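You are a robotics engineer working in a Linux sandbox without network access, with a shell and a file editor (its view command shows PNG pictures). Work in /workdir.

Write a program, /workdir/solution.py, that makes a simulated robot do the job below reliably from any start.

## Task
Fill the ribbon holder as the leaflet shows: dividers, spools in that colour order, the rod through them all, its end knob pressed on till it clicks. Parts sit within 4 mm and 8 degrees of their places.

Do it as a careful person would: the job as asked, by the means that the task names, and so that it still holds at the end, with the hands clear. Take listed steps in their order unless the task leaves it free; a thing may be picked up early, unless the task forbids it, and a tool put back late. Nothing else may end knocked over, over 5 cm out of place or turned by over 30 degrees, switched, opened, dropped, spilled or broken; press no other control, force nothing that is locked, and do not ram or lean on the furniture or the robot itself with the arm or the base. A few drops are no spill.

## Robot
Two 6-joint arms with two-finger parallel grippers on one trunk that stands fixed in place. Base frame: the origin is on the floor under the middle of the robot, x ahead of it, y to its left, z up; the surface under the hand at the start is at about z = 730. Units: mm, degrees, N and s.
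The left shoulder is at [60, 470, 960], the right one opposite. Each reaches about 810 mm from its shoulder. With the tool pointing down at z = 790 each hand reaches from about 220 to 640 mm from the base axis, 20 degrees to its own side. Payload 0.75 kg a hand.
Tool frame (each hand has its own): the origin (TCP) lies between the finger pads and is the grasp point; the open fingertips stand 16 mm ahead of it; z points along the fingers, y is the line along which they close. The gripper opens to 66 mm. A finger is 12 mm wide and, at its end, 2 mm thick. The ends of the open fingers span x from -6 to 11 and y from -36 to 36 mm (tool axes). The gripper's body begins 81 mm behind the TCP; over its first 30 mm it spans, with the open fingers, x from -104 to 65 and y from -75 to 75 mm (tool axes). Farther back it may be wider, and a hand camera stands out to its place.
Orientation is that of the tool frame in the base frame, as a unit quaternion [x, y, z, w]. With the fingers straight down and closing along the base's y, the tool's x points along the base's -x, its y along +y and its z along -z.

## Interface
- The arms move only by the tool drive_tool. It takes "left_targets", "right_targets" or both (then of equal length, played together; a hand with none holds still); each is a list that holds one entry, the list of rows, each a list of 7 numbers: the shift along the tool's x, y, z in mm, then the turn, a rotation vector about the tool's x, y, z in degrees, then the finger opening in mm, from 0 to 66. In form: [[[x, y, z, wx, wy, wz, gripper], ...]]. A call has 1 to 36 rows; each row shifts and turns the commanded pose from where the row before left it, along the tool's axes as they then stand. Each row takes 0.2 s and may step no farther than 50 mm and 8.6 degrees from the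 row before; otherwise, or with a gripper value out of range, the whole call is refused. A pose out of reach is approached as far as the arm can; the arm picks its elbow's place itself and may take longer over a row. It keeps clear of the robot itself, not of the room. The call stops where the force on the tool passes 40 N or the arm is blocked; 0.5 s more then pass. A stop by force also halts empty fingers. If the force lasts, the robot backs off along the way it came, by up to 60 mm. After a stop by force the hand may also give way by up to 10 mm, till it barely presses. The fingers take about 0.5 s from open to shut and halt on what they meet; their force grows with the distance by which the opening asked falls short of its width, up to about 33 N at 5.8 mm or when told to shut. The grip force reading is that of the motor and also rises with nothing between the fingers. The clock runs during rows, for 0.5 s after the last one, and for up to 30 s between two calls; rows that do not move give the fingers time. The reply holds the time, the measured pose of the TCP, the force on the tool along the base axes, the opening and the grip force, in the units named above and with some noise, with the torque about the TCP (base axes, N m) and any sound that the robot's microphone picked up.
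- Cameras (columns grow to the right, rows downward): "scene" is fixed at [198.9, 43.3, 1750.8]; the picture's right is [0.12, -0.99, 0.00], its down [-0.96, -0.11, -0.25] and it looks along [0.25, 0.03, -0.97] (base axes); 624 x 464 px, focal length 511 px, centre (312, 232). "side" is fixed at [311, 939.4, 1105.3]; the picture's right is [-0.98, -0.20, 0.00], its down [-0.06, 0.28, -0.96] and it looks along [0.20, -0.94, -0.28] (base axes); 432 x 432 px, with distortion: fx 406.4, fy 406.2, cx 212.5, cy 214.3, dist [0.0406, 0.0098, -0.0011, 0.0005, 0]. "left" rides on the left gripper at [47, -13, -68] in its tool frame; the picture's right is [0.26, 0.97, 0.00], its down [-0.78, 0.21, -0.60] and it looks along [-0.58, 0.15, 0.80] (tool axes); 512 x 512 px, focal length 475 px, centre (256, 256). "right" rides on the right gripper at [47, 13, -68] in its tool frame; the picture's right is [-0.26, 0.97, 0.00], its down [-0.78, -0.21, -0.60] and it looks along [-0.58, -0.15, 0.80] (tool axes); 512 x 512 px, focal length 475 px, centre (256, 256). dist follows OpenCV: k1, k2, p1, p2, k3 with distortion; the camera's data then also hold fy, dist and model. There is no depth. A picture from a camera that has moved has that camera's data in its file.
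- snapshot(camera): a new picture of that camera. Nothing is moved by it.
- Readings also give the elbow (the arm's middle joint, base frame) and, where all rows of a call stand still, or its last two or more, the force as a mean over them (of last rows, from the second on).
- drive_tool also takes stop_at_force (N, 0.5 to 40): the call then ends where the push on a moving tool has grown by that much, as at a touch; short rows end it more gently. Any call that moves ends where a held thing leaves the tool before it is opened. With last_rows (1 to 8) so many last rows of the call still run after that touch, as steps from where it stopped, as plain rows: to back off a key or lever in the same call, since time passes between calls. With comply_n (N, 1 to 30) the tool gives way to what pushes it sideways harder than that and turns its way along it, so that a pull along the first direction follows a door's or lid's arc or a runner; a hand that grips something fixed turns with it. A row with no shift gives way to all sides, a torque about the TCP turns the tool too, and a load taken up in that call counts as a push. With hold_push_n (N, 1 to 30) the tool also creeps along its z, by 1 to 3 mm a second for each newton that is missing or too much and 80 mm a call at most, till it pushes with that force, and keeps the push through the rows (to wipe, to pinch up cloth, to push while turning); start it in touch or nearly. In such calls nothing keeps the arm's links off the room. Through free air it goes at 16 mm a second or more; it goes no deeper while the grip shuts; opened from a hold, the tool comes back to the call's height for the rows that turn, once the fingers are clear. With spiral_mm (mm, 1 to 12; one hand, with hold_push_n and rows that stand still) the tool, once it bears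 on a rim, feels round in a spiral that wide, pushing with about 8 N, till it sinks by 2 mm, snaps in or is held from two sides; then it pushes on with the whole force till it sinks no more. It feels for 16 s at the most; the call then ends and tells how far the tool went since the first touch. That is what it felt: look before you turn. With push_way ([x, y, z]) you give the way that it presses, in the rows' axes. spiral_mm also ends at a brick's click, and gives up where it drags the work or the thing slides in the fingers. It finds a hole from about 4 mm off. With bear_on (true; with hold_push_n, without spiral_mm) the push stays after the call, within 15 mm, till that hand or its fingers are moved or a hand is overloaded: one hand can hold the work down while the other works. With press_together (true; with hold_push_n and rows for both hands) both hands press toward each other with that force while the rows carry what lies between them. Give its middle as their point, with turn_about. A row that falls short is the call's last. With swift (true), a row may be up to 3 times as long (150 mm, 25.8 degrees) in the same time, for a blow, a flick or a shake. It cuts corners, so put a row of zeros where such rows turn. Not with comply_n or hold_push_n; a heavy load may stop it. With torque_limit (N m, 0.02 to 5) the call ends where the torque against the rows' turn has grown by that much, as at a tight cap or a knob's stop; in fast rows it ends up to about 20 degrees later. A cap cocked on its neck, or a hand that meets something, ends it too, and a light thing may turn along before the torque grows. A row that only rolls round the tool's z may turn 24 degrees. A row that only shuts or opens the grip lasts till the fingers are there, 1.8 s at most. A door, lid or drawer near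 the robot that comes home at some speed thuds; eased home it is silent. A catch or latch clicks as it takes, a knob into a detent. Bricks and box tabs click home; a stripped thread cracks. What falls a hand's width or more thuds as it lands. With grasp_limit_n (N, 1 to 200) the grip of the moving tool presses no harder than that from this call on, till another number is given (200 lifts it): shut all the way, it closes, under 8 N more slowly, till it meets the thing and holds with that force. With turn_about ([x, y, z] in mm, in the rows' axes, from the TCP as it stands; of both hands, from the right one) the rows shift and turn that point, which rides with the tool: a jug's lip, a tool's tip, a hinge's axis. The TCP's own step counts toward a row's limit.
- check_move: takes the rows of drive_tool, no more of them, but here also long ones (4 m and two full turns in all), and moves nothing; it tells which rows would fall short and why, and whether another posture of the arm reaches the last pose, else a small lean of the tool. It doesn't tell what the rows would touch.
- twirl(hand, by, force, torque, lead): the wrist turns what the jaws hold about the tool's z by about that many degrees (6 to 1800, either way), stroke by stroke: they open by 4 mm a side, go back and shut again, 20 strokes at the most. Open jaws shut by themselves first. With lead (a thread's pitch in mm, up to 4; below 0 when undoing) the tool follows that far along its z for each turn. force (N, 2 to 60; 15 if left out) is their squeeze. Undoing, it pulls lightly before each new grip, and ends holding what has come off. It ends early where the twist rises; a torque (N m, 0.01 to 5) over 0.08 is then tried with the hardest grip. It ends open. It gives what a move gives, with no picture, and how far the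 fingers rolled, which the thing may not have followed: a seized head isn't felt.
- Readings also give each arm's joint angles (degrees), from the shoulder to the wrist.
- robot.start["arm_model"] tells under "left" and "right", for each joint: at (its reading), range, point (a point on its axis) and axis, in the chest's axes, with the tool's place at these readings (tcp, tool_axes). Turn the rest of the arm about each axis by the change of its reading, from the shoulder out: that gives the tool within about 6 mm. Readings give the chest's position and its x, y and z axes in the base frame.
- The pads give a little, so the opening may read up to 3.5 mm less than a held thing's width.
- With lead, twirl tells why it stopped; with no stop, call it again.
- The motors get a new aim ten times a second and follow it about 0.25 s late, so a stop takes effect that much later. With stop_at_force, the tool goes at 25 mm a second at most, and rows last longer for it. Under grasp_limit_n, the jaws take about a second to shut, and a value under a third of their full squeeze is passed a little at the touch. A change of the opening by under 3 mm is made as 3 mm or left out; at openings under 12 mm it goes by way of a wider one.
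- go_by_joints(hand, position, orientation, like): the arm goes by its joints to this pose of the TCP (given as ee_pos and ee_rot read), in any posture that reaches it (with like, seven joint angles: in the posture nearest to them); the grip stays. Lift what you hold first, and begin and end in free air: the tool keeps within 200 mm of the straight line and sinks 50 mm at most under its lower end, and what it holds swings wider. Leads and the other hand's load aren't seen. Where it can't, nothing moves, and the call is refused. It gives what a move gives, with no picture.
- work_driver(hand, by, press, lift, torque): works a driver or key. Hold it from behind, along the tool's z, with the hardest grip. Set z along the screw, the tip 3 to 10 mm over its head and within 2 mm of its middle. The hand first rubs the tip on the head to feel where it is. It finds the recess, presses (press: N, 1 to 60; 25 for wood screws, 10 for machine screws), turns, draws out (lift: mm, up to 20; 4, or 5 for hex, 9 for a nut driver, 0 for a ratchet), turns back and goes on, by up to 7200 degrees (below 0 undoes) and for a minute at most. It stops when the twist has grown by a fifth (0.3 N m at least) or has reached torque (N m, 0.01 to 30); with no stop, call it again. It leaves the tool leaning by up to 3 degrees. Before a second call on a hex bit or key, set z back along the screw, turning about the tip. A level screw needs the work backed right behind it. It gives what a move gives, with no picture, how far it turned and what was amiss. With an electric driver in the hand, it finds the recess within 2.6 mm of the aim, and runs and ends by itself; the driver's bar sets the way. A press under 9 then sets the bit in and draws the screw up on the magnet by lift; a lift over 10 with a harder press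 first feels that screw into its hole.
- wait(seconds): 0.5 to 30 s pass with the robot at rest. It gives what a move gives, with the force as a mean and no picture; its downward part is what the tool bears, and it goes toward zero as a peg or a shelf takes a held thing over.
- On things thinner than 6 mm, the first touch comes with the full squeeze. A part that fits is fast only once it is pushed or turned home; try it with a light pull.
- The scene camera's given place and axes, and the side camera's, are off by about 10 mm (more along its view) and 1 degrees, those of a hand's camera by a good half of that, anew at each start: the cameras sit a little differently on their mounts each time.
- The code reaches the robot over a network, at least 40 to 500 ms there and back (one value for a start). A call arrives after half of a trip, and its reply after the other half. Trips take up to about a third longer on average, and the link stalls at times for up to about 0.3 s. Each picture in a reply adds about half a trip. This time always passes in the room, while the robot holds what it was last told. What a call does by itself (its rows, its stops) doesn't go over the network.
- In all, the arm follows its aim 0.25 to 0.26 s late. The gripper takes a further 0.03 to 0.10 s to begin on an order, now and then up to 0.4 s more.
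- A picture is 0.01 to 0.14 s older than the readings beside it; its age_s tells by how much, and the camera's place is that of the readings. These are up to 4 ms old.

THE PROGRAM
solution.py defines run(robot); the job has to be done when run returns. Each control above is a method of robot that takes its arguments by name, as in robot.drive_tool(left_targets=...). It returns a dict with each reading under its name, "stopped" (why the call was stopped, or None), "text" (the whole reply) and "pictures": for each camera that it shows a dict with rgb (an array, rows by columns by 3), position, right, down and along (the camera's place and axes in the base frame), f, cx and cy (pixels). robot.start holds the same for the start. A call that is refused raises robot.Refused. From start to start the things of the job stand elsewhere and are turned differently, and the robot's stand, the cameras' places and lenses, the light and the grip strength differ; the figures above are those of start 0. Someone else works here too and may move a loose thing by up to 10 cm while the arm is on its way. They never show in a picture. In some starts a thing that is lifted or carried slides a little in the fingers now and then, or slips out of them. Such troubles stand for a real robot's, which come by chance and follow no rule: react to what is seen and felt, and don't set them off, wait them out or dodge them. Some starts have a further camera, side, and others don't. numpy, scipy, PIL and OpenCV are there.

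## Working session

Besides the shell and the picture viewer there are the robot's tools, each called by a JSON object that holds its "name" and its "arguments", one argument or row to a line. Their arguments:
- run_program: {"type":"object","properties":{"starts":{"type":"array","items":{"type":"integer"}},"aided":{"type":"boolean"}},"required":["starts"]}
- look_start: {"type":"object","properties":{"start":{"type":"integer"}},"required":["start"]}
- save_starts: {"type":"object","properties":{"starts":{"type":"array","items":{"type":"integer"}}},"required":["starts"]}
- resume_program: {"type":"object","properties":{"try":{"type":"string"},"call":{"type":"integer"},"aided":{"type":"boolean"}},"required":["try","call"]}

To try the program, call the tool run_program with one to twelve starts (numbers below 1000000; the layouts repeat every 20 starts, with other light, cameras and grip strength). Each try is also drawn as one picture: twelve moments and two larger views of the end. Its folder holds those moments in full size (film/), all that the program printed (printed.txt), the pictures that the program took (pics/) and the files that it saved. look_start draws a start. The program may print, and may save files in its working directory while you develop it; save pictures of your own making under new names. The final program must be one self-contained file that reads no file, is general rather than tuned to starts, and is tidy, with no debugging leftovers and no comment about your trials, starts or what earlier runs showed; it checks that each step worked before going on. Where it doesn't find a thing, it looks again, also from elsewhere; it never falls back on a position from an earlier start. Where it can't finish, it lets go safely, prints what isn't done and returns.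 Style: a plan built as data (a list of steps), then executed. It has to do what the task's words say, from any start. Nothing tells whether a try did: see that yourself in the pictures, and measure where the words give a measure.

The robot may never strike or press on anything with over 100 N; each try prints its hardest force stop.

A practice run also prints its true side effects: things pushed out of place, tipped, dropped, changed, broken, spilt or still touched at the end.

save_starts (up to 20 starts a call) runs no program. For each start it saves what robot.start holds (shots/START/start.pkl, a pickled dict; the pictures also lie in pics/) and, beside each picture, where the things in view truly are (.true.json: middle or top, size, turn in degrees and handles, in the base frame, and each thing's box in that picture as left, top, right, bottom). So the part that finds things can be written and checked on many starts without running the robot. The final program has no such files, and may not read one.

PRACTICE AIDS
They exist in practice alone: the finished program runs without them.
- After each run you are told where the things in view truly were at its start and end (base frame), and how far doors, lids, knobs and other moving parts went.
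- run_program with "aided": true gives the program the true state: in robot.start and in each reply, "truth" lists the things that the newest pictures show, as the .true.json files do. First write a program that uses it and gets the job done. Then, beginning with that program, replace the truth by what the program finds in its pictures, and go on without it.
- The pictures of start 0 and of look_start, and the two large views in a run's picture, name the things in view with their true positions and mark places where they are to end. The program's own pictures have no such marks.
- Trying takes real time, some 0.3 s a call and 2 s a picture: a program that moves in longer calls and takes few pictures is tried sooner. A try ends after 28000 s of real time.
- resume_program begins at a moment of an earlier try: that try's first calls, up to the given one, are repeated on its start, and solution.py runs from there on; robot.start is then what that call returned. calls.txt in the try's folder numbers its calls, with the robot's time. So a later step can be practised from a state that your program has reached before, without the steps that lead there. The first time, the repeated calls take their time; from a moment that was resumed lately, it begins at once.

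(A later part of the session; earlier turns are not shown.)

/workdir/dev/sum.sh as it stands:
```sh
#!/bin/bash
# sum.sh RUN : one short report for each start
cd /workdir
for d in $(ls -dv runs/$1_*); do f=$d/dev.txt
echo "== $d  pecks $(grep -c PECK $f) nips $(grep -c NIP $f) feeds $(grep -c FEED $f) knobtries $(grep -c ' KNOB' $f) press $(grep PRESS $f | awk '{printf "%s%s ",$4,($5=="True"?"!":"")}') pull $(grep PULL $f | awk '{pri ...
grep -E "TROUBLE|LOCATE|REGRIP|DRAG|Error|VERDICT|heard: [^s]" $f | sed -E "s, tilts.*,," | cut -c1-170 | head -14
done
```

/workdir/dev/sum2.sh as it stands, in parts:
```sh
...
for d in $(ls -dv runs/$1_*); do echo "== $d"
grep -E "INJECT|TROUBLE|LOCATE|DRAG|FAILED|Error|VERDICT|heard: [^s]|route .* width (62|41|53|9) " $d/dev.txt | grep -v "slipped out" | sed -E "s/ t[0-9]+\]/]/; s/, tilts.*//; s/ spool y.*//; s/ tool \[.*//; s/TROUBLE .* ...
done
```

{"name": "run_program", "arguments": {
  "starts": [410,430,401,402,403,404,405,406,412,414,419,37230],
  "aided": true
}}

```text
start 410: the program ran to its end; ended at 591 s after 411 calls; force stops 0; side effects: none; picture: runs/070_start410/film.png
truly, at the start (base frame, mm): ribbon spool middle [330.0, -175.0, 765.0], turned 0.0 degrees; ribbon spool middle [330.0, -331.0, 765.0], turned 0.0 degrees; ribbon spool middle [330.0, -279.0, 765.0], turned 0.0 degrees; ribbon spool middle [330.0, -123.0, 765.0], turned 0.0 degrees; ribbon spool middle [330.0, -227.0, 765.0], turned 0.0 degrees; divider middle [480.0, -218.0, 759.0], turned -90.0 degrees; divider middle [480.0, -258.0, 759.0], turned -90.0 degrees; divider middle [480.0, -298.0, 759.0], turned -90.0 degrees; divider middle [480.0, -338.0, 759.0], turned -90.0 degrees; spool rod middle [310.0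, 174.0, 757.0], turned -179.0 degrees; end knob middle [348.0, -66.0, 748.0], turned 163.0 degrees; ribbon work board middle [400.0, -28.0, 744.0], turned -90.0 degrees; ribbon holder middle [440.0, -28.0, 767.0], turned -90.0 degrees
truly, at the end (base frame, mm): ribbon spool middle [444.0, 31.0, 775.0], turned 0.0 degrees; ribbon spool middle [443.0, 3.0, 775.0], turned 0.0 degrees; ribbon spool middle [439.0, -26.0, 775.0], turned -1.0 degrees; ribbon spool middle [438.0, -56.0, 775.0], turned -1.0 degrees; ribbon spool middle [440.0, -82.0, 775.0], turned -1.0 degrees; divider middle [442.0, 15.0, 769.0], turned -91.0 degrees; divider middle [442.0, -13.0, 769.0], turned -91.0 degrees; divider middle [441.0, -41.0, 769.0], turned -91.0 degrees; divider middle [441.0, -69.0, 769.0], turned -91.0 degrees; spool rod middle [441.0, -23.0, 774.0], turned -165.0 degrees; end knob middle [440.0, -112.0, 774.0], turned 179.0 degrees; leaf pane middle [396.0, 458.0, 739.0], turned 0.0 degrees; leaf pane middle [394.0, 542.0, 739.0], turned -94.0 degrees; leaf pane middle [495.0, 524.0, 739.0], turned 38.0 degrees; leaf pane middle [502.0, 446.0, 739.0], turned 144.0 degrees; leaf frame middle [510.0, 708.0, 736.0], turned -90.0 degrees
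The ribbon holder is filled.

start 430: the program ran to its end; ended at 762 s after 434 calls; force stops 0; side effects: none; picture: runs/070_start430/film.png
truly, at the start (base frame, mm): ribbon spool middle [330.0, -175.0, 765.0], turned 0.0 degrees; ribbon spool middle [330.0, -331.0, 765.0], turned 0.0 degrees; ribbon spool middle [330.0, -279.0, 765.0], turned 0.0 degrees; ribbon spool middle [330.0, -123.0, 765.0], turned 0.0 degrees; ribbon spool middle [330.0, -227.0, 765.0], turned 0.0 degrees; divider middle [480.0, -218.0, 759.0], turned -90.0 degrees; divider middle [480.0, -258.0, 759.0], turned -90.0 degrees; divider middle [480.0, -298.0, 759.0], turned -90.0 degrees; divider middle [480.0, -338.0, 759.0], turned -90.0 degrees; spool rod middle [310.0, 174.0, 757.0], turned -179.0 degrees; end knob middle [348.0, -66.0, 748.0], turned 163.0 degrees; ribbon work board middle [400.0, -28.0, 744.0], turned -90.0 degrees; ribbon holder middle [440.0, -28.0, 767.0], turned -90.0 degrees
truly, at the end (base frame, mm): ribbon spool middle [441.0, 27.0, 775.0], turned -2.0 degrees; ribbon spool middle [440.0, -1.0, 775.0], turned -3.0 degrees; ribbon spool middle [441.0, -28.0, 775.0], turned -3.0 degrees; ribbon spool middle [435.0, -56.0, 775.0], turned -3.0 degrees; ribbon spool middle [434.0, -85.0, 775.0], turned -3.0 degrees; divider middle [442.0, 13.0, 769.0], turned -93.0 degrees; divider middle [440.0, -15.0, 769.0], turned -93.0 degrees; divider middle [438.0, -43.0, 769.0], turned -93.0 degrees; divider middle [436.0, -71.0, 769.0], turned -93.0 degrees; spool rod middle [439.0, -25.0, 774.0], turned -167.0 degrees; end knob middle [434.0, -115.0, 774.0], turned 177.0 degrees; leaf pane middle [396.0, 458.0, 739.0], turned 0.0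 degrees; leaf pane middle [394.0, 542.0, 739.0], turned -94.0 degrees; leaf pane middle [495.0, 524.0, 739.0], turned 38.0 degrees; leaf pane middle [502.0, 446.0, 739.0], turned 144.0 degrees; leaf frame middle [510.0, 708.0, 736.0], turned -90.0 degrees
Trying to lay the red spool in its bay: the red spool slipped out of the fingers.
The ribbon holder is filled.

start 401: the program ran to its end; ended at 942 s after 622 calls; force stops 0; side effects: none; picture: runs/070_start401/film.png
truly, at the start (base frame, mm): ribbon spool middle [330.0, 25.0, 765.0], turned 0.0 degrees; ribbon spool middle [330.0, -131.0, 765.0], turned 0.0 degrees; ribbon spool middle [330.0, -79.0, 765.0], turned 0.0 degrees; ribbon spool middle [330.0, 77.0, 765.0], turned 0.0 degrees; ribbon spool middle [330.0, -27.0, 765.0], turned 0.0 degrees; divider middle [480.0, -18.0, 759.0], turned -90.0 degrees; divider middle [480.0, -58.0, 759.0], turned -90.0 degrees; divider middle [480.0, -98.0, 759.0], turned -90.0 degrees; divider middle [480.0, -138.0, 759.0], turned -90.0 degrees; spool rod middle [310.0, 374.0, 757.0], turned -179.0 degrees; end knob middle [325.0, 231.0, 748.0], turned 84.0 degrees; ribbon holder middle [440.0, 172.0, 767.0], turned -90.0 degrees; ribbon work board middle [400.0, 172.0, 744.0], turned -90.0 degrees
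truly, at the end (base frame, mm): ribbon spool middle [445.0, 229.0, 775.0], turned -2.0 degrees; ribbon spool middle [445.0, 200.0, 775.0], turned -1.0 degrees; ribbon spool middle [442.0, 172.0, 775.0], turned 179.0 degrees; ribbon spool middle [441.0, 144.0, 775.0], turned -3.0 degrees; ribbon spool middle [443.0, 114.0, 775.0], turned 176.0 degrees; divider middle [445.0, 214.0, 769.0], turned -92.0 degrees; divider middle [444.0, 186.0, 769.0], turned -92.0 degrees; divider middle [443.0, 158.0, 769.0], turned -92.0 degrees; divider middle [443.0, 130.0, 769.0], turned 88.0 degrees; spool rod middle [444.0, 176.0, 774.0], turned -166.0 degrees; end knob middle [441.0, 87.0, 774.0], turned 178.0 degrees; leaf pane middle [396.0, 658.0, 739.0], turned 0.0 degrees; leaf pane middle [502.0, 646.0, 739.0], turned 144.0 degrees; ribbon work board middle [400.0, 172.0, 744.0], turned -90.0 degrees; ribbon holder middle [444.0, 172.0, 767.0], turned -92.0 degrees
The ribbon holder is filled.

start 402: the program ran to its end; ended at 1095 s after 613 calls; force stops 0; side effects: none; picture: runs/070_start402/film.png
truly, at the start (base frame, mm): ribbon spool middle [380.0, -25.0, 765.0], turned 0.0 degrees; ribbon spool middle [380.0, -181.0, 765.0], turned 0.0 degrees; ribbon spool middle [380.0, -129.0, 765.0], turned 0.0 degrees; ribbon spool middle [380.0, 27.0, 765.0], turned 0.0 degrees; ribbon spool middle [380.0, -77.0, 765.0], turned 0.0 degrees; divider middle [530.0, -68.0, 759.0], turned -90.0 degrees; divider middle [530.0, -108.0, 759.0], turned -90.0 degrees; divider middle [530.0, -148.0, 759.0], turned -90.0 degrees; divider middle [530.0, -188.0, 759.0], turned -90.0 degrees; spool rod middle [360.0, 324.0, 757.0], turned -179.0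 degrees; end knob middle [407.0, 85.0, 748.0], turned 68.0 degrees; ribbon work board middle [450.0, 122.0, 744.0], turned -90.0 degrees; ribbon holder middle [490.0, 122.0, 767.0], turned -90.0 degrees
truly, at the end (base frame, mm): ribbon spool middle [488.0, 179.0, 775.0], turned -180.0 degrees; ribbon spool middle [486.0, 153.0, 775.0], turned 0.0 degrees; ribbon spool middle [487.0, 124.0, 775.0], turned 1.0 degrees; ribbon spool middle [488.0, 96.0, 775.0], turned -177.0 degrees; ribbon spool middle [489.0, 67.0, 775.0], turned 178.0 degrees; divider middle [485.0, 166.0, 769.0], turned -89.0 degrees; divider middle [485.0, 138.0, 769.0], turned -90.0 degrees; divider middle [486.0, 110.0, 769.0], turned -89.0 degrees; divider middle [487.0, 82.0, 769.0], turned -89.0 degrees; spool rod middle [485.0, 127.0, 774.0], turned -165.0 degrees; end knob middle [486.0, 38.0, 774.0], turned -174.0 degrees; leaf pane middle [446.0, 608.0, 739.0], turned 0.0 degrees; leaf pane middle [444.0, 692.0, 739.0], turned -94.0 degrees; leaf pane middle [552.0, 596.0, 739.0], turned 144.0 degrees; leaf pane middle [545.0, 674.0, 739.0], turned 38.0 degrees
The ribbon holder is filled.

start 403: the program ran to its end; ended at 710 s after 449 calls; force stops 0; side effects: none; picture: runs/070_start403/film.png
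truly, at the start (base frame, mm): ribbon spool middle [330.0, -125.0, 765.0], turned 0.0 degrees; ribbon spool middle [330.0, -281.0, 765.0], turned 0.0 degrees; ribbon spool middle [330.0, -229.0, 765.0], turned 0.0 degrees; ribbon spool middle [330.0, -73.0, 765.0], turned 0.0 degrees; ribbon spool middle [330.0, -177.0, 765.0], turned 0.0 degrees; divider middle [480.0, -168.0, 759.0], turned -90.0 degrees; divider middle [480.0, -208.0, 759.0], turned -90.0 degrees; divider middle [480.0, -248.0, 759.0], turned -90.0 degrees; divider middle [480.0, -288.0, 759.0], turned -90.0 degrees; spool rod middle [310.0, 224.0, 757.0], turned -179.0 degrees; end knob middle [354.0, -19.0, 748.0], turned -73.0 degrees; ribbon holder middle [440.0, 22.0, 767.0], turned -90.0 degrees; ribbon work board middle [400.0, 22.0, 744.0], turned -90.0 degrees; ribbon holder leaflet middle [738.0, 3.0, 863.0], turned -103.0 degrees
truly, at the end (base frame, mm): ribbon spool middle [441.0, 78.0, 775.0], turned -1.0 degrees; ribbon spool middle [444.0, 50.0, 775.0], turned -1.0 degrees; ribbon spool middle [439.0, 20.0, 775.0], turned -1.0 degrees; ribbon spool middle [440.0, -6.0, 775.0], turned 0.0 degrees; ribbon spool middle [438.0, -35.0, 775.0], turned 0.0 degrees; divider middle [442.0, 63.0, 769.0], turned -91.0 degrees; divider middle [442.0, 36.0, 769.0], turned -91.0 degrees; divider middle [441.0, 8.0, 769.0], turned -90.0 degrees; divider middle [442.0, -21.0, 769.0], turned -90.0 degrees; spool rod middle [441.0, 25.0, 774.0], turned -164.0 degrees; end knob middle [441.0, -65.0, 774.0], turned 180.0 degrees; leaf pane middle [396.0, 508.0, 739.0], turned 0.0 degrees; leaf pane middle [394.0, 592.0, 739.0], turned -94.0 degrees; leaf pane middle [502.0, 496.0, 739.0],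 turned 144.0 degrees; leaf pane middle [495.0, 574.0, 739.0], turned 38.0 degrees; leaf pane middle [621.0, 512.0, 740.0], turned 86.0 degrees
The ribbon holder is filled.

start 404: the program ran to its end; ended at 1077 s after 627 calls; force stops 0; side effects: none; picture: runs/070_start404/film.png
truly, at the start (base frame, mm): ribbon spool middle [430.0, -25.0, 765.0], turned 0.0 degrees; ribbon spool middle [430.0, -181.0, 765.0], turned 0.0 degrees; ribbon spool middle [430.0, -129.0, 765.0], turned 0.0 degrees; ribbon spool middle [430.0, 27.0, 765.0], turned 0.0 degrees; ribbon spool middle [430.0, -77.0, 765.0], turned 0.0 degrees; divider middle [580.0, -68.0, 759.0], turned -90.0 degrees; divider middle [580.0, -108.0, 759.0], turned -90.0 degrees; divider middle [580.0, -148.0, 759.0], turned -90.0 degrees; divider middle [580.0, -188.0, 759.0], turned -90.0 degrees; spool rod middle [410.0, 324.0, 757.0], turned -179.0 degrees; end knob middle [432.0, 172.0, 748.0], turned -152.0 degrees; ribbon work board middle [500.0, 122.0, 744.0], turned -90.0 degrees; ribbon holder middle [540.0, 122.0, 767.0], turned -90.0 degrees
truly, at the end (base frame, mm): ribbon spool middle [543.0, 175.0, 775.0], turned -179.0 degrees; ribbon spool middle [547.0, 148.0, 775.0], turned 1.0 degrees; ribbon spool middle [546.0, 120.0, 775.0], turned 1.0 degrees; ribbon spool middle [545.0, 91.0, 775.0], turned 0.0 degrees; ribbon spool middle [546.0, 63.0, 775.0], turned -179.0 degrees; divider middle [544.0, 161.0, 769.0], turned -89.0 degrees; divider middle [544.0, 133.0, 769.0], turned -89.0 degrees; divider middle [545.0, 106.0, 769.0], turned -89.0 degrees; divider middle [546.0, 77.0, 769.0], turned -89.0 degrees; spool rod middle [544.0, 123.0, 774.0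], turned -163.0 degrees; end knob middle [545.0, 33.0, 774.0], turned -179.0 degrees; leaf pane middle [496.0, 608.0, 739.0], turned 0.0 degrees; leaf pane middle [493.0, 692.0, 739.0], turned -94.0 degrees; leaf pane middle [601.0, 597.0, 739.0], turned 144.0 degrees; leaf pane middle [594.0, 675.0, 739.0], turned 38.0 degrees
Trying to press the knob on till it clicks: the knob is not where it was expected.
The ribbon holder is filled.

start 405: the program ran to its end; ended at 1201 s after 723 calls; force stops 0; side effects: none; picture: runs/070_start405/film.png
truly, at the start (base frame, mm): ribbon spool middle [330.0, -25.0, 765.0], turned 0.0 degrees; ribbon spool middle [330.0, -181.0, 765.0], turned 0.0 degrees; ribbon spool middle [330.0, -129.0, 765.0], turned 0.0 degrees; ribbon spool middle [330.0, 27.0, 765.0], turned 0.0 degrees; ribbon spool middle [330.0, -77.0, 765.0], turned 0.0 degrees; divider middle [480.0, -68.0, 759.0], turned -90.0 degrees; divider middle [480.0, -108.0, 759.0], turned -90.0 degrees; divider middle [480.0, -148.0, 759.0], turned -90.0 degrees; divider middle [480.0, -188.0, 759.0], turned -90.0 degrees; spool rod middle [310.0, 324.0, 757.0], turned -179.0 degrees; end knob middle [384.0, 14.0, 749.0], turned 179.0 degrees; ribbon work board middle [400.0, 122.0, 744.0], turned -90.0 degrees; ribbon holder middle [440.0, 122.0, 767.0], turned -90.0 degrees
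truly, at the end (base frame, mm): ribbon spool middle [442.0, 181.0, 775.0], turned 179.0 degrees; ribbon spool middle [442.0, 151.0, 775.0], turned -1.0 degrees; ribbon spool middle [442.0, 125.0, 775.0], turned 0.0 degrees; ribbon spool middle [442.0, 97.0, 775.0], turned -1.0 degrees; ribbon spool middle [443.0, 68.0, 775.0], turned 179.0 degrees; divider middle [441.0, 166.0, 769.0], turned -91.0 degrees; divider middle [441.0, 139.0, 769.0], turned -90.0 degrees; divider middle [440.0, 111.0, 769.0], turned 89.0 degrees; divider middle [439.0, 83.0, 769.0], turned 89.0 degrees; spool rod middle [440.0, 128.0, 774.0], turned -164.0 degrees; end knob middle [440.0, 39.0, 774.0], turned 0.0 degrees; leaf pane middle [396.0, 608.0, 739.0], turned 0.0 degrees; leaf pane middle [394.0, 692.0, 739.0], turned -94.0 degrees; leaf pane middle [502.0, 596.0, 739.0], turned 144.0 degrees; leaf pane middle [495.0, 674.0, 739.0], turned 38.0 degrees; leaf pane middle [621.0, 612.0, 740.0], turned 86.0 degrees
The ribbon holder is filled.

start 406: the program ran to its end; ended at 949 s after 632 calls; force stops 0; side effects: none; picture: runs/070_start406/film.png
truly, at the start (base frame, mm): ribbon spool middle [380.0, -75.0, 765.0], turned 0.0 degrees; ribbon spool middle [380.0, -231.0, 765.0], turned 0.0 degrees; ribbon spool middle [380.0, -179.0, 765.0], turned 0.0 degrees; ribbon spool middle [380.0, -23.0, 765.0], turned 0.0 degrees; ribbon spool middle [380.0, -127.0, 765.0], turned 0.0 degrees; divider middle [530.0, -118.0, 759.0], turned -90.0 degrees; divider middle [530.0, -158.0, 759.0], turned -90.0 degrees; divider middle [530.0, -198.0, 759.0], turned -90.0 degrees; divider middle [530.0, -238.0, 759.0], turned -90.0 degrees; spool rod middle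 [360.0, 274.0, 757.0], turned -179.0 degrees; end knob middle [350.0, 47.0, 748.0], turned 52.0 degrees; ribbon holder middle [490.0, 72.0, 767.0], turned -90.0 degrees; ribbon work board middle [450.0, 72.0, 744.0], turned -90.0 degrees
truly, at the end (base frame, mm): ribbon spool middle [488.0, 130.0, 775.0], turned 179.0 degrees; ribbon spool middle [492.0, 102.0, 775.0], turned -1.0 degrees; ribbon spool middle [488.0, 74.0, 775.0], turned 0.0 degrees; ribbon spool middle [489.0, 47.0, 775.0], turned 179.0 degrees; ribbon spool middle [493.0, 19.0, 775.0], turned 0.0 degrees; divider middle [491.0, 116.0, 769.0], turned -91.0 degrees; divider middle [490.0, 88.0, 769.0], turned -90.0 degrees; divider middle [490.0, 60.0, 769.0], turned -91.0 degrees; divider middle [491.0, 32.0, 769.0], turned -90.0 degrees; spool rod middle [490.0, 78.0, 774.0], turned -164.0 degrees; end knob middle [490.0, -12.0, 774.0], turned 180.0 degrees; leaf pane middle [446.0, 558.0, 739.0], turned 0.0 degrees; leaf pane middle [444.0, 642.0, 739.0], turned -94.0 degrees; leaf pane middle [552.0, 546.0, 739.0], turned 144.0 degrees; leaf pane middle [545.0, 624.0, 739.0], turned 38.0 degrees
Trying to lay the yellow spool in its bay: the yellow spool slipped out of the fingers.
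Trying to lay the green spool in its bay: the green spool slipped out of the fingers.
The ribbon holder is filled.

start 412: the program ran to its end; ended at 1151 s after 665 calls; force stops 0; side effects: none; picture: runs/070_start412/film.png
truly, at the start (base frame, mm): ribbon spool middle [380.0, 25.0, 765.0], turned 0.0 degrees; ribbon spool middle [380.0, -131.0, 765.0], turned 0.0 degrees; ribbon spool middle [380.0, -79.0, 765.0], turned 0.0 degrees; ribbon spool middle [380.0, 77.0, 765.0], turned 0.0 degrees; ribbon spool middle [380.0, -27.0, 765.0], turned 0.0 degrees; divider middle [530.0, -18.0, 759.0], turned -90.0 degrees; divider middle [530.0, -58.0, 759.0], turned -90.0 degrees; divider middle [530.0, -98.0, 759.0], turned -90.0 degrees; divider middle [530.0, -138.0, 759.0], turned -90.0 degrees; spool rod middle [360.0, 374.0, 757.0], turned -179.0 degrees; end knob middle [402.0, 276.0, 748.0], turned -127.0 degrees; ribbon holder middle [490.0, 172.0, 767.0], turned -90.0 degrees; ribbon work board middle [450.0, 172.0, 744.0], turned -90.0 degrees; ribbon holder leaflet middle [779.0, 151.0, 863.0], turned -96.0 degrees
truly, at the end (base frame, mm): ribbon spool middle [491.0, 229.0, 775.0], turned 179.0 degrees; ribbon spool middle [490.0, 200.0, 775.0], turned -1.0 degrees; ribbon spool middle [487.0, 172.0, 775.0], turned 180.0 degrees; ribbon spool middle [488.0, 146.0, 775.0], turned 179.0 degrees; ribbon spool middle [491.0, 116.0, 775.0], turned 180.0 degrees; divider middle [489.0, 214.0, 769.0], turned 89.0 degrees; divider middle [489.0, 186.0, 769.0], turned 90.0 degrees; divider middle [489.0, 158.0, 769.0], turned 90.0 degrees; divider middle [489.0, 131.0, 769.0], turned 90.0 degrees; spool rod middle [489.0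, 176.0, 774.0], turned -164.0 degrees; end knob middle [488.0, 87.0, 774.0], turned 0.0 degrees; leaf pane middle [446.0, 658.0, 739.0], turned 0.0 degrees; leaf pane middle [552.0, 646.0, 739.0], turned 144.0 degrees; leaf pane middle [545.0, 724.0, 739.0], turned 38.0 degrees; ribbon work board middle [450.0, 172.0, 744.0], turned -90.0 degrees
Trying to lay the red spool in its bay: the red spool slipped out of the fingers.
The ribbon holder is filled.

start 414: the program ran to its end; ended at 808 s after 490 calls; force stops 0; side effects: none; picture: runs/070_start414/film.png
truly, at the start (base frame, mm): ribbon spool middle [330.0, -125.0, 765.0], turned 0.0 degrees; ribbon spool middle [330.0, -281.0, 765.0], turned 0.0 degrees; ribbon spool middle [330.0, -229.0, 765.0], turned 0.0 degrees; ribbon spool middle [330.0, -73.0, 765.0], turned 0.0 degrees; ribbon spool middle [330.0, -177.0, 765.0], turned 0.0 degrees; divider middle [480.0, -168.0, 759.0], turned -90.0 degrees; divider middle [480.0, -208.0, 759.0], turned -90.0 degrees; divider middle [480.0, -248.0, 759.0], turned -90.0 degrees; divider middle [480.0, -288.0, 759.0], turned -90.0 degrees; spool rod middle [310.0, 224.0, 757.0], turned -179.0 degrees; end knob middle [320.0, 21.0, 748.0], turned 38.0 degrees; ribbon holder middle [440.0, 22.0, 767.0], turned -90.0 degrees; ribbon work board middle [400.0, 22.0, 744.0], turned -90.0 degrees; ribbon holder leaflet middle [741.0, 42.0, 863.0], turned -97.0 degrees
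truly, at the end (base frame, mm): ribbon spool middle [442.0, 79.0, 775.0], turned -2.0 degrees; ribbon spool middle [445.0, 53.0, 775.0], turned -3.0 degrees; ribbon spool middle [444.0, 22.0, 775.0], turned -3.0 degrees; ribbon spool middle [444.0, -4.0, 775.0], turned 179.0 degrees; ribbon spool middle [438.0, -33.0, 775.0], turned -2.0 degrees; divider middle [444.0, 65.0, 769.0], turned -92.0 degrees; divider middle [443.0, 37.0, 769.0], turned -92.0 degrees; divider middle [442.0, 9.0, 769.0], turned -92.0 degrees; divider middle [442.0, -18.0, 769.0], turned -92.0 degrees; spool rod middle [442.0, 26.0, 774.0], turned -165.0 degrees; end knob middle [440.0, -63.0, 774.0], turned 179.0 degrees; leaf pane middle [396.0, 508.0, 739.0], turned 0.0 degrees; leaf pane middle [394.0, 592.0, 739.0], turned -94.0 degrees; leaf pane middle [502.0, 496.0, 739.0], turned 144.0 degrees; leaf pane middle [495.0, 574.0, 739.0], turned 38.0 degrees; leaf frame middle [510.0, 758.0, 736.0], turned -90.0 degrees
The ribbon holder is filled.

start 419: the program ran to its end; ended at 1015 s after 569 calls; force stops 0; side effects: none; picture: runs/070_start419/film.png
truly, at the start (base frame, mm): ribbon spool middle [330.0, 25.0, 765.0], turned 0.0 degrees; ribbon spool middle [330.0, -131.0, 765.0], turned 0.0 degrees; ribbon spool middle [330.0, -79.0, 765.0], turned 0.0 degrees; ribbon spool middle [330.0, 77.0, 765.0], turned 0.0 degrees; ribbon spool middle [330.0, -27.0, 765.0], turned 0.0 degrees; divider middle [480.0, -18.0, 759.0], turned -90.0 degrees; divider middle [480.0, -58.0, 759.0], turned -90.0 degrees; divider middle [480.0, -98.0, 759.0], turned -90.0 degrees; divider middle [480.0, -138.0, 759.0], turned -90.0 degrees; spool rod middle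 [310.0, 374.0, 757.0], turned -179.0 degrees; end knob middle [297.0, 167.0, 748.0], turned 150.0 degrees; ribbon holder middle [440.0, 172.0, 767.0], turned -90.0 degrees; ribbon work board middle [400.0, 172.0, 744.0], turned -90.0 degrees; ribbon holder leaflet middle [711.0, 131.0, 863.0], turned -85.0 degrees
truly, at the end (base frame, mm): ribbon spool middle [445.0, 227.0, 775.0], turned -1.0 degrees; ribbon spool middle [441.0, 203.0, 775.0], turned 1.0 degrees; ribbon spool middle [442.0, 172.0, 775.0], turned 179.0 degrees; ribbon spool middle [439.0, 143.0, 775.0], turned 0.0 degrees; ribbon spool middle [444.0, 115.0, 775.0], turned -177.0 degrees; divider middle [442.0, 214.0, 769.0], turned -90.0 degrees; divider middle [442.0, 185.0, 769.0], turned -91.0 degrees; divider middle [441.0, 158.0, 769.0], turned -91.0 degrees; divider middle [441.0, 130.0, 769.0], turned 90.0 degrees; spool rod middle [442.0, 175.0, 774.0], turned -164.0 degrees; end knob middle [441.0, 86.0, 774.0], turned 0.0 degrees; leaf pane middle [396.0, 658.0, 739.0], turned 0.0 degrees; leaf pane middle [394.0, 742.0, 739.0], turned -94.0 degrees; leaf pane middle [502.0, 646.0, 739.0], turned 144.0 degrees; leaf pane middle [495.0, 724.0, 739.0], turned 38.0 degrees; ribbon holder middle [442.0, 172.0, 767.0], turned -90.0 degrees
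truly, parts that move: card mailer right front ear turns from 90 (shut) to 0 (open) degrees: -0 at the start, -0 to -0 on the way, -0 at the end
The ribbon holder is filled.

start 37230: the program ran to its end; ended at 721 s after 437 calls; force stops 0; side effects: none; picture: runs/070_start37230/film.png
truly, at the start (base frame, mm): ribbon spool middle [330.0, -175.0, 765.0], turned 0.0 degrees; ribbon spool middle [330.0, -331.0, 765.0], turned 0.0 degrees; ribbon spool middle [330.0, -279.0, 765.0], turned 0.0 degrees; ribbon spool middle [330.0, -123.0, 765.0], turned 0.0 degrees; ribbon spool middle [330.0, -227.0, 765.0], turned 0.0 degrees; divider middle [480.0, -218.0, 759.0], turned -90.0 degrees; divider middle [480.0, -258.0, 759.0], turned -90.0 degrees; divider middle [480.0, -298.0, 759.0], turned -90.0 degrees; divider middle [480.0, -338.0, 759.0], turned -90.0 degrees; spool rod middle [310.0, 174.0, 757.0], turned -179.0 degrees; end knob middle [348.0, -66.0, 748.0], turned 163.0 degrees; ribbon work board middle [400.0, -28.0, 744.0], turned -90.0 degrees; ribbon holder middle [440.0, -28.0, 767.0], turned -90.0 degrees
truly, at the end (base frame, mm): ribbon spool middle [446.0, 28.0, 775.0], turned -3.0 degrees; ribbon spool middle [445.0, -1.0, 775.0], turned -3.0 degrees; ribbon spool middle [442.0, -30.0, 775.0], turned -3.0 degrees; ribbon spool middle [438.0, -58.0, 775.0], turned -3.0 degrees; ribbon spool middle [435.0, -84.0, 775.0], turned -4.0 degrees; divider middle [443.0, 13.0, 769.0], turned -93.0 degrees; divider middle [442.0, -15.0, 769.0], turned -93.0 degrees; divider middle [441.0, -43.0, 769.0], turned -93.0 degrees; divider middle [439.0, -71.0, 769.0], turned -93.0 degrees; spool rod middle [441.0,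 -25.0, 774.0], turned -167.0 degrees; end knob middle [437.0, -115.0, 774.0], turned 177.0 degrees; leaf pane middle [396.0, 458.0, 739.0], turned 0.0 degrees; leaf pane middle [394.0, 542.0, 739.0], turned -94.0 degrees; leaf pane middle [495.0, 524.0, 739.0], turned 38.0 degrees; leaf pane middle [502.0, 446.0, 739.0], turned 144.0 degrees; large silicone mat middle [510.0, 710.0, 731.0], turned -90.0 degrees
The ribbon holder is filled.
```

```bash
cd /workdir; dev/sum.sh 070 | sed -E 's/ spool y.*//; s/  holder.*//' | cut -c1-150
```

```text
== runs/070_start401  pecks 4 nips 4 feeds 19 knobtries 1 press 15 18 21 24!  pull -0.2
[c622 t942] VERDICT div 0.8 spool 2.4
== runs/070_start402  pecks 5 nips 3 feeds 21 knobtries 1 press 15 18 21 24!  pull -0.2
[c613 t1094] VERDICT div 0.9 spool 3.1
== runs/070_start403  pecks 7 nips 0 feeds 19 knobtries 1 press 15 18!  pull 0.2
[c449 t710] VERDICT div 1.0 spool 3.8
== runs/070_start404  pecks 5 nips 2 feeds 19 knobtries 2 press 15!  pull 0.4
[c482 t822] TROUBLE press the knob on till it clicks the knob is not where it was expected
[c487 t833] LOCATE knob [-93.8  -5.8  15. ] [-94.5  -3.7  -0.    0.    0.  150. ] 52 0.83 0.0
[c627 t1077] VERDICT div 1.0 spool 2.7
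== runs/070_start405  pecks 7 nips 4 feeds 19 knobtries 2 press 15 18 21 24 27 30!  pull -0.5
[c226 t415] REGRIP divider 4 3.1
[c235 t426] REGRIP divider 4 2.9
[c246 t440] REGRIP divider 4 2.3
[c723 t1200] VERDICT div 1.4 spool 2.9
== runs/070_start406  pecks 5 nips 3 feeds 21 knobtries 1 press 15 18 21 24 27 30!  pull -0.2
[c291 t431] TROUBLE lay the yellow spool in its bay the yellow spool slipped out of the fingers
[c296 t440] LOCATE yellow spool [-106.8 -264.    15. ] [-109.  -253.2   27.     0.     0.    -0.1] 141 0.93 0.0
[c354 t532] TROUBLE lay the green spool in its bay the green spool slipped out of the fingers
[c360 t544] LOCATE green spool [-110.  -96.   15.] [-110.8  -91.7   26.8   -2.9   -0.1  178.3] 259 0.97 1.5
[c632 t949] VERDICT div 0.7 spool 2.7
== runs/070_start410  pecks 8 nips 1 feeds 22 knobtries 1 press 15!  pull -0.2
[c411 t591] VERDICT div 0.6 spool 3.4
== runs/070_start412  pecks 6 nips 3 feeds 22 knobtries 2 press 15 18 21!  pull -1.1
[c253 t455] TROUBLE lay the red spool in its bay the red spool slipped out of the fingers
[c258 t467] LOCATE red spool [-108.1 -155.3   15. ] [-111.5 -144.9   27.    -0.    -0.  -179.2] 135 0.89 0.0
[c665 t1150] VERDICT div 1.0 spool 2.7
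== runs/070_start414  pecks 4 nips 2 feeds 21 knobtries 1 press 15 18 21 24!  pull -0.3
[c490 t808] VERDICT div 0.9 spool 3.5
== runs/070_start419  pecks 9 nips 1 feeds 21 knobtries 2 press 15 18 21!  pull 0.1
[c569 t1014] VERDICT div 1.0 spool 3.4
== runs/070_start430  pecks 4 nips 2 feeds 21 knobtries 1 press 15!  pull -0.4
[c123 t219] TROUBLE lay the red spool in its bay the red spool slipped out of the fingers
[c128 t229] LOCATE red spool [-109.5 -147.7   15. ] [-110.7 -148.5   27.     0.     0.   180. ] 138 1.00 0.0
[c434 t762] VERDICT div 0.8 spool 2.7
== runs/070_start37230  pecks 5 nips 2 feeds 19 knobtries 1 press 15 18 21 24!  pull -0.1
[c437 t721] VERDICT div 0.6 spool 3.9
```

```bash
cd /workdir; for s in 403 37230 414 419 410; do echo == $s; grep -E "INSPECT|NIP|VERDICT" runs/070_start$s/dev.txt | sed -E 's/ rod .*//' | cut -c1-220; done; grep -nE "^(SPOOL|ROD|BAYS|GROOVES|HOLE|HOLDER|DIVIDER)[A-Z_, ]* =" src/1_shapes.py; grep -n "^SPOOL = " -A8 src/1_shapes.py
```

```text
== 403
[c318 t494] INSPECT [-1.4  0.2  0.8] [2.3 0.7 0.5] [-4.1 -1.1  0.6] [-2.3  1.2  0.3] [-3.9  0.1  0.5] [72.1 66.2 64.3 83.  88.7 92.4 96.9 84.2 94.1  0.  79.6]
[c446 t704] INSPECT [-1.1  0.1  0.5] [1.5 0.  0.7] [-3.8 -1.4  1. ] [-2.4  1.1  0.6] [-3.3 -0.5  0.6] [ 85.8  66.3  57.4  82.6  88.9  92.1  96.6  83.5  96.   77.7 100. ]
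[c449 t710] VERDICT div 1.0 spool 3.8 spool y [ 0.5  0.5 -1.5  0.5 -0.5] x [-0.8  2.2 -2.8 -1.8 -3.8]
== 37230
[c251 t400] INSPECT [2.7 1.3 0.1] [2.5 0.5 0.6] [-1.   2.   0.7] [-2.7 -1.1  0.5] [-3.7  1.4  0.7] [71.9 64.1 67.2 67.6 84.1 78.6 91.8 90.7 95.7  0.   0. ]
[c251 t400] NIP yellow -1.0 2.0
[c277 t443] NIP yellow -0.9 -3.1
[c434 t714] INSPECT [1.4 0.9 0.2] [2.2 0.1 0.4] [ 0.7 -1.   0.7] [-3.4 -1.2  0.9] [-3.8  0.9  0.6] [82.1 82.7 77.4 67.  85.6 79.2 90.4 92.2 97.3 11.8 95.8]
[c437 t721] VERDICT div 0.6 spool 3.9 spool y [ 1.2  0.1 -1.  -1.1  0.8] x [ 2.2  2.5  0.8 -2.  -3.8]
== 414
[c312 t515] INSPECT [-3.8 -0.2  0.6] [1.1 1.5 0.8] [2.3 2.  0.9] [2.3 1.  0.2] [-3.2  0.3  0.3] [79.1 56.4 64.5 75.3 94.4 91.5 90.6 97.3 94.1  0.   0. ]
[c312 t515] NIP yellow 2.3 2.0
[c336 t546] NIP yellow 2.3 -2.0
[c487 t801] INSPECT [-3.2 -0.7  0.6] [0.8 1.5 0.9] [ 0.8 -1.2  0.6] [1.7 0.9 0.4] [-3.1  0.   0.6] [ 68.4  70.6  71.6  74.9  90.4  93.   92.   89.3  92.9  63.6 100. ]
[c490 t808] VERDICT div 0.9 spool 3.5 spool y [-0.3  1.8 -1.2  0.8 -0.3] x [-2.   1.6  1.3  1.9 -3.5]
== 419
[c400 t705] INSPECT [ 1.7 -0.8  0.3] [-3.9 -1.5  1. ] [ 2.  -0.9  0.8] [-3.5 -0.8  0. ] [ 3.  -0.3 -0.3] [88.8 57.1 70.9 56.2 69.6 96.4 93.2 97.5 93.6  0.   0. ]
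[c542 t971] INSPECT [ 2.  -1.   0.2] [-2.1 -1.6  0.9] [ 1.9 -2.2  0.6] [-2.3 -0.8  0.2] [ 2.6 -0.6 -0. ] [88.8 86.2 67.5 57.9 93.4 78.8 93.2 95.8 93.4 80.  57.1]
[c542 t971] NIP yellow 1.9 -2.2
[c569 t1014] VERDICT div 1.0 spool 3.4 spool y [-0.7  3.2  0.3 -0.8 -0.7] x [ 2.9 -0.9  0.5 -2.2  3.1]
== 410
[c259 t360] INSPECT [2.5 1.5 0.6] [2.4 1.3 0.5] [-2.5  0.6  0.8] [-4.3 -1.2  0.5] [-3.9 -1.5  0.7] [69.3 82.6 69.7 64.1 89.3 82.2 91.1 97.1 89.2  0.   0. ]
[c384 t557] INSPECT [2.  1.5 0.5] [0.7 1.3 0.5] [-2.9  0.6  0.9] [-3.8 -1.4  1. ] [-3.7 -1.8  0.7] [71.2 83.1 65.4 65.3 91.5 81.9 90.1 98.2 91.5 10.6 79.5]
[c384 t557] NIP purple -3.7 -1.8
[c411 t591] VERDICT div 0.6 spool 3.4 spool y [ 2.  2.  1. -1.  1.] x [ 1.8  1.2 -2.5 -3.2 -0.9]
168:HOLDER_END, HOLDER_WALL, HOLDER_FLOOR, HOLDER_SIDE, HOLDER_TOP = 76, 7.9, 8, 25.8, 53
169:HOLE_HEIGHT = 35.1
170:GROOVES = (42, 14, -14, -42)
171:BAYS = (56, 28, 0, -28, -56)
175:DIVIDER_HEIGHT = 41
176:SPOOL_RADIUS, SPOOL_HALF = 27, 9
177:ROD_SHAFT, ROD_TIP = 142, 164
282:SPOOL, ROD, KNOB = spool_shape(), rod_shape(), knob_shape()
```

```bash
cd /workdir; grep -A40 "c542 t971\] INSPECT" runs/070_start419/dev.txt | cut -c1-200; tail -32 runs/070_start419/calls.txt | cut -c1-160; ls runs/070_start419/pics | tail -12; grep -n "def release" -A22 src/5_handling.py
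```

```text
[c542 t971] INSPECT [ 2.  -1.   0.2] [-2.1 -1.6  0.9] [ 1.9 -2.2  0.6] [-2.3 -0.8  0.2] [ 2.6 -0.6 -0. ] [88.8 86.2 67.5 57.9 93.4 78.8 93.2 95.8 93.4 80.  57.1]
[c542 t971] NIP yellow 1.9 -2.2
[c545 t978]   look l n874 sup0.91 dtool [ 1.4 -0.3 -1.  -0.2  0.4 -0.1] board:49/1.00 holder:825/0.90 d1:50/0.88 d2:66/0.60 d3:43/0.76 d4:25/0.83 red:135/0.97 orange:169/0.97 yellow:128/0.98 green:85/
[c546 t981]   creep 12.0 [ 1.9 -1.5] [ 2.4 -1.9 13.1] trim [0. 0.] [ 1.4 -1.5  3. ]
[c547 t983]   creep 9.0 [ 1.9 -1.5] [ 1.9 -1.5  9.2] trim [ 0.3 -0.3] [ 1.1 -1.3  2.1]
[c548 t983]   look l n817 sup0.92 dtool [ 0.   0.2 -0.4 -0.  -0.1 -0.1] board:31/1.00 holder:786/0.91 d1:49/0.72 d2:65/0.70 d3:45/0.76 d4:18/0.95 red:90/0.98 orange:163/0.99 yellow:170/0.95 green:81/0
[c549 t986]   creep 6.0 [ 1.9 -1.5] [ 1.9 -1.5  6.7] trim [ 0.4 -0.3] [ 1.3 -2.2  3.2]
[c550 t987]   creep 3.0 [ 1.9 -1.5] [ 1.8 -0.8  3. ] trim [ 0.4 -0.3] [ 0.9 -0.9  1.9]
[c551 t987]   look l n763 sup0.95 dtool [ 0.3  0.3 -0.6  0.1 -0.1 -0.1] board:33/1.00 holder:730/0.95 d1:43/0.84 d2:68/0.69 d3:50/0.93 d4:19/0.96 red:66/0.98 orange:161/1.00 yellow:174/0.99 green:84/0
[c552 t990]   creep 0.0 [ 1.9 -1.5] [ 2.  -2.1  0.5] trim [0.3 0.2] [ 1.6 -1.   3.1]
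[c554 t992]   gap 17.2
[c555 t992]   look l n535 sup0.96 dtool [ 0.2  0.2 -0.1 -0.2  0.  -0.1] board:21/1.00 holder:514/0.96 d1:36/0.85 d2:51/0.81 d3:21/0.96 d4:21/0.98 red:55/0.98 orange:170/1.00 green:90/0.98 purple:63/0.
[c556 t994]   creep 2.0 [0 0] [ 0.3 -0.2  1.7] trim [0. 0.] [ 0.3  0.8 -4.2]
[c557 t996]   creep 2.0 [0 0] [ 0.3 -1.   3.1] trim [ 0.2 -0.1] [ 6.1 -5.2 -3.6]
[c558 t996]   look l n586 sup0.96 dtool [ 0.1  0.1 -0.1 -0.  -0.2 -0.2] board:21/1.00 holder:565/0.96 d1:52/0.86 d2:42/0.82 d3:37/0.90 d4:22/0.98 red:73/0.99 orange:175/1.00 green:89/0.99 purple:62/0.
[c559 t998]   creep -0.5 [0 0] [0.8 1.6 0.6] trim [ 0.5 -0.8] [ 7.1 -7.  -4. ]
[c566 t1008]   look l n1280 sup0.88 dtool [-1.   0.4  0.  -0.  -0.3 -0.1] board:108/0.95 holder:1172/0.87 d1:32/0.56 d2:87/0.77 d3:65/0.75 d4:48/0.68 red:48/0.92 orange:148/0.88 yellow:147/0.93 green:
[c566 t1008] SEATED yellow spool [-0.1  0.9  0.9  0.3  0.  -0.3] holder [ 1.9 -0.4  0.8  0.   0.  -0.6]
[c566 t1008] CHECKPOINT centre_spools2
[c568 t1014] CHECKPOINT stand_clear
[c569 t1014] VERDICT div 1.0 spool 3.4 spool y [-0.7  3.2  0.3 -0.8 -0.7] x [ 2.9 -0.9  0.5 -2.2  3.1] rod [  0.5   3.3 774. ] knob [  0.5 -85.8 774. ] tilts [90, 90, 90, 90, 90, 0, 0, 0, 0]
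538 960.1 s go_by_joints
539 968.0 s drive_tool
540 970.6 s drive_tool
541 970.9 s snapshot
542 972.5 s snapshot
543 974.3 s go_by_joints
544 978.2 s drive_tool
545 978.5 s snapshot
546 981.4 s drive_tool
547 982.9 s drive_tool
548 983.2 s snapshot
549 985.9 s drive_tool
550 987.3 s drive_tool
551 987.7 s snapshot
552 989.8 s drive_tool
553 990.8 s drive_tool
554 992.0 s drive_tool
555 992.3 s snapshot
556 994.4 s drive_tool
557 995.6 s drive_tool
558 995.9 s snapshot
559 998.4 s drive_tool
560 999.4 s drive_tool
561 1001.0 s drive_tool
562 1002.0 s drive_tool
563 1003.2 s drive_tool
564 1005.1 s drive_tool
565 1008.2 s drive_tool
566 1008.5 s snapshot
567 1013.0 s drive_tool
568 1014.0 s go_by_joints
569 1014.2 s snapshot
602_left.json
602_left.png
605_left.json
605_left.png
609_left.json
609_left.png
612_left.json
612_left.png
620_left.json
620_left.png
623_scene.json
623_scene.png
286:    def release(self, arm, opening):
287-        arm.held.pose = arm.tool @ arm.hold
288-        self.let_go(arm, opening)
289-        self.withdraw(arm)
290-
291-    def stands_free(self, arm, part):
292-        """Whether a part just let go has stayed midway between the open fingers."""
293-        before = part.pose
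294-        self.look(arm, [part], 2 * part.doubt)
295-        say('  free', twist(part.pose, before), part.seen, part.support)  #dev
296-        return part.support > 0.6 and abs(twist(part.pose, before)[:3] @ arm.tool[:3, 1]) < 5
297-
298-    def set_down(self, spot):
299-        arm, part = spot.arm, spot.arm.held
300-        arm.travel(shift(z=10) @ spot.pose @ inv(arm.hold))
301-        self.look(arm)
302-        self.lower(arm, spot.pose, 6)
303-        for wipe in (False, True, True, True):
304-            part.pose = nudge(spot.pose, twist(arm.tool @ arm.hold, spot.pose) * [1, 1, 0, 0, 0, 1])
305-            part.doubt = LEVEL_DOUBT
306-            self.let_go(arm, spot.opening, wipe)
307-            if part.shape is not DIVIDER or self.stands_free(arm, part):
308-                break
```

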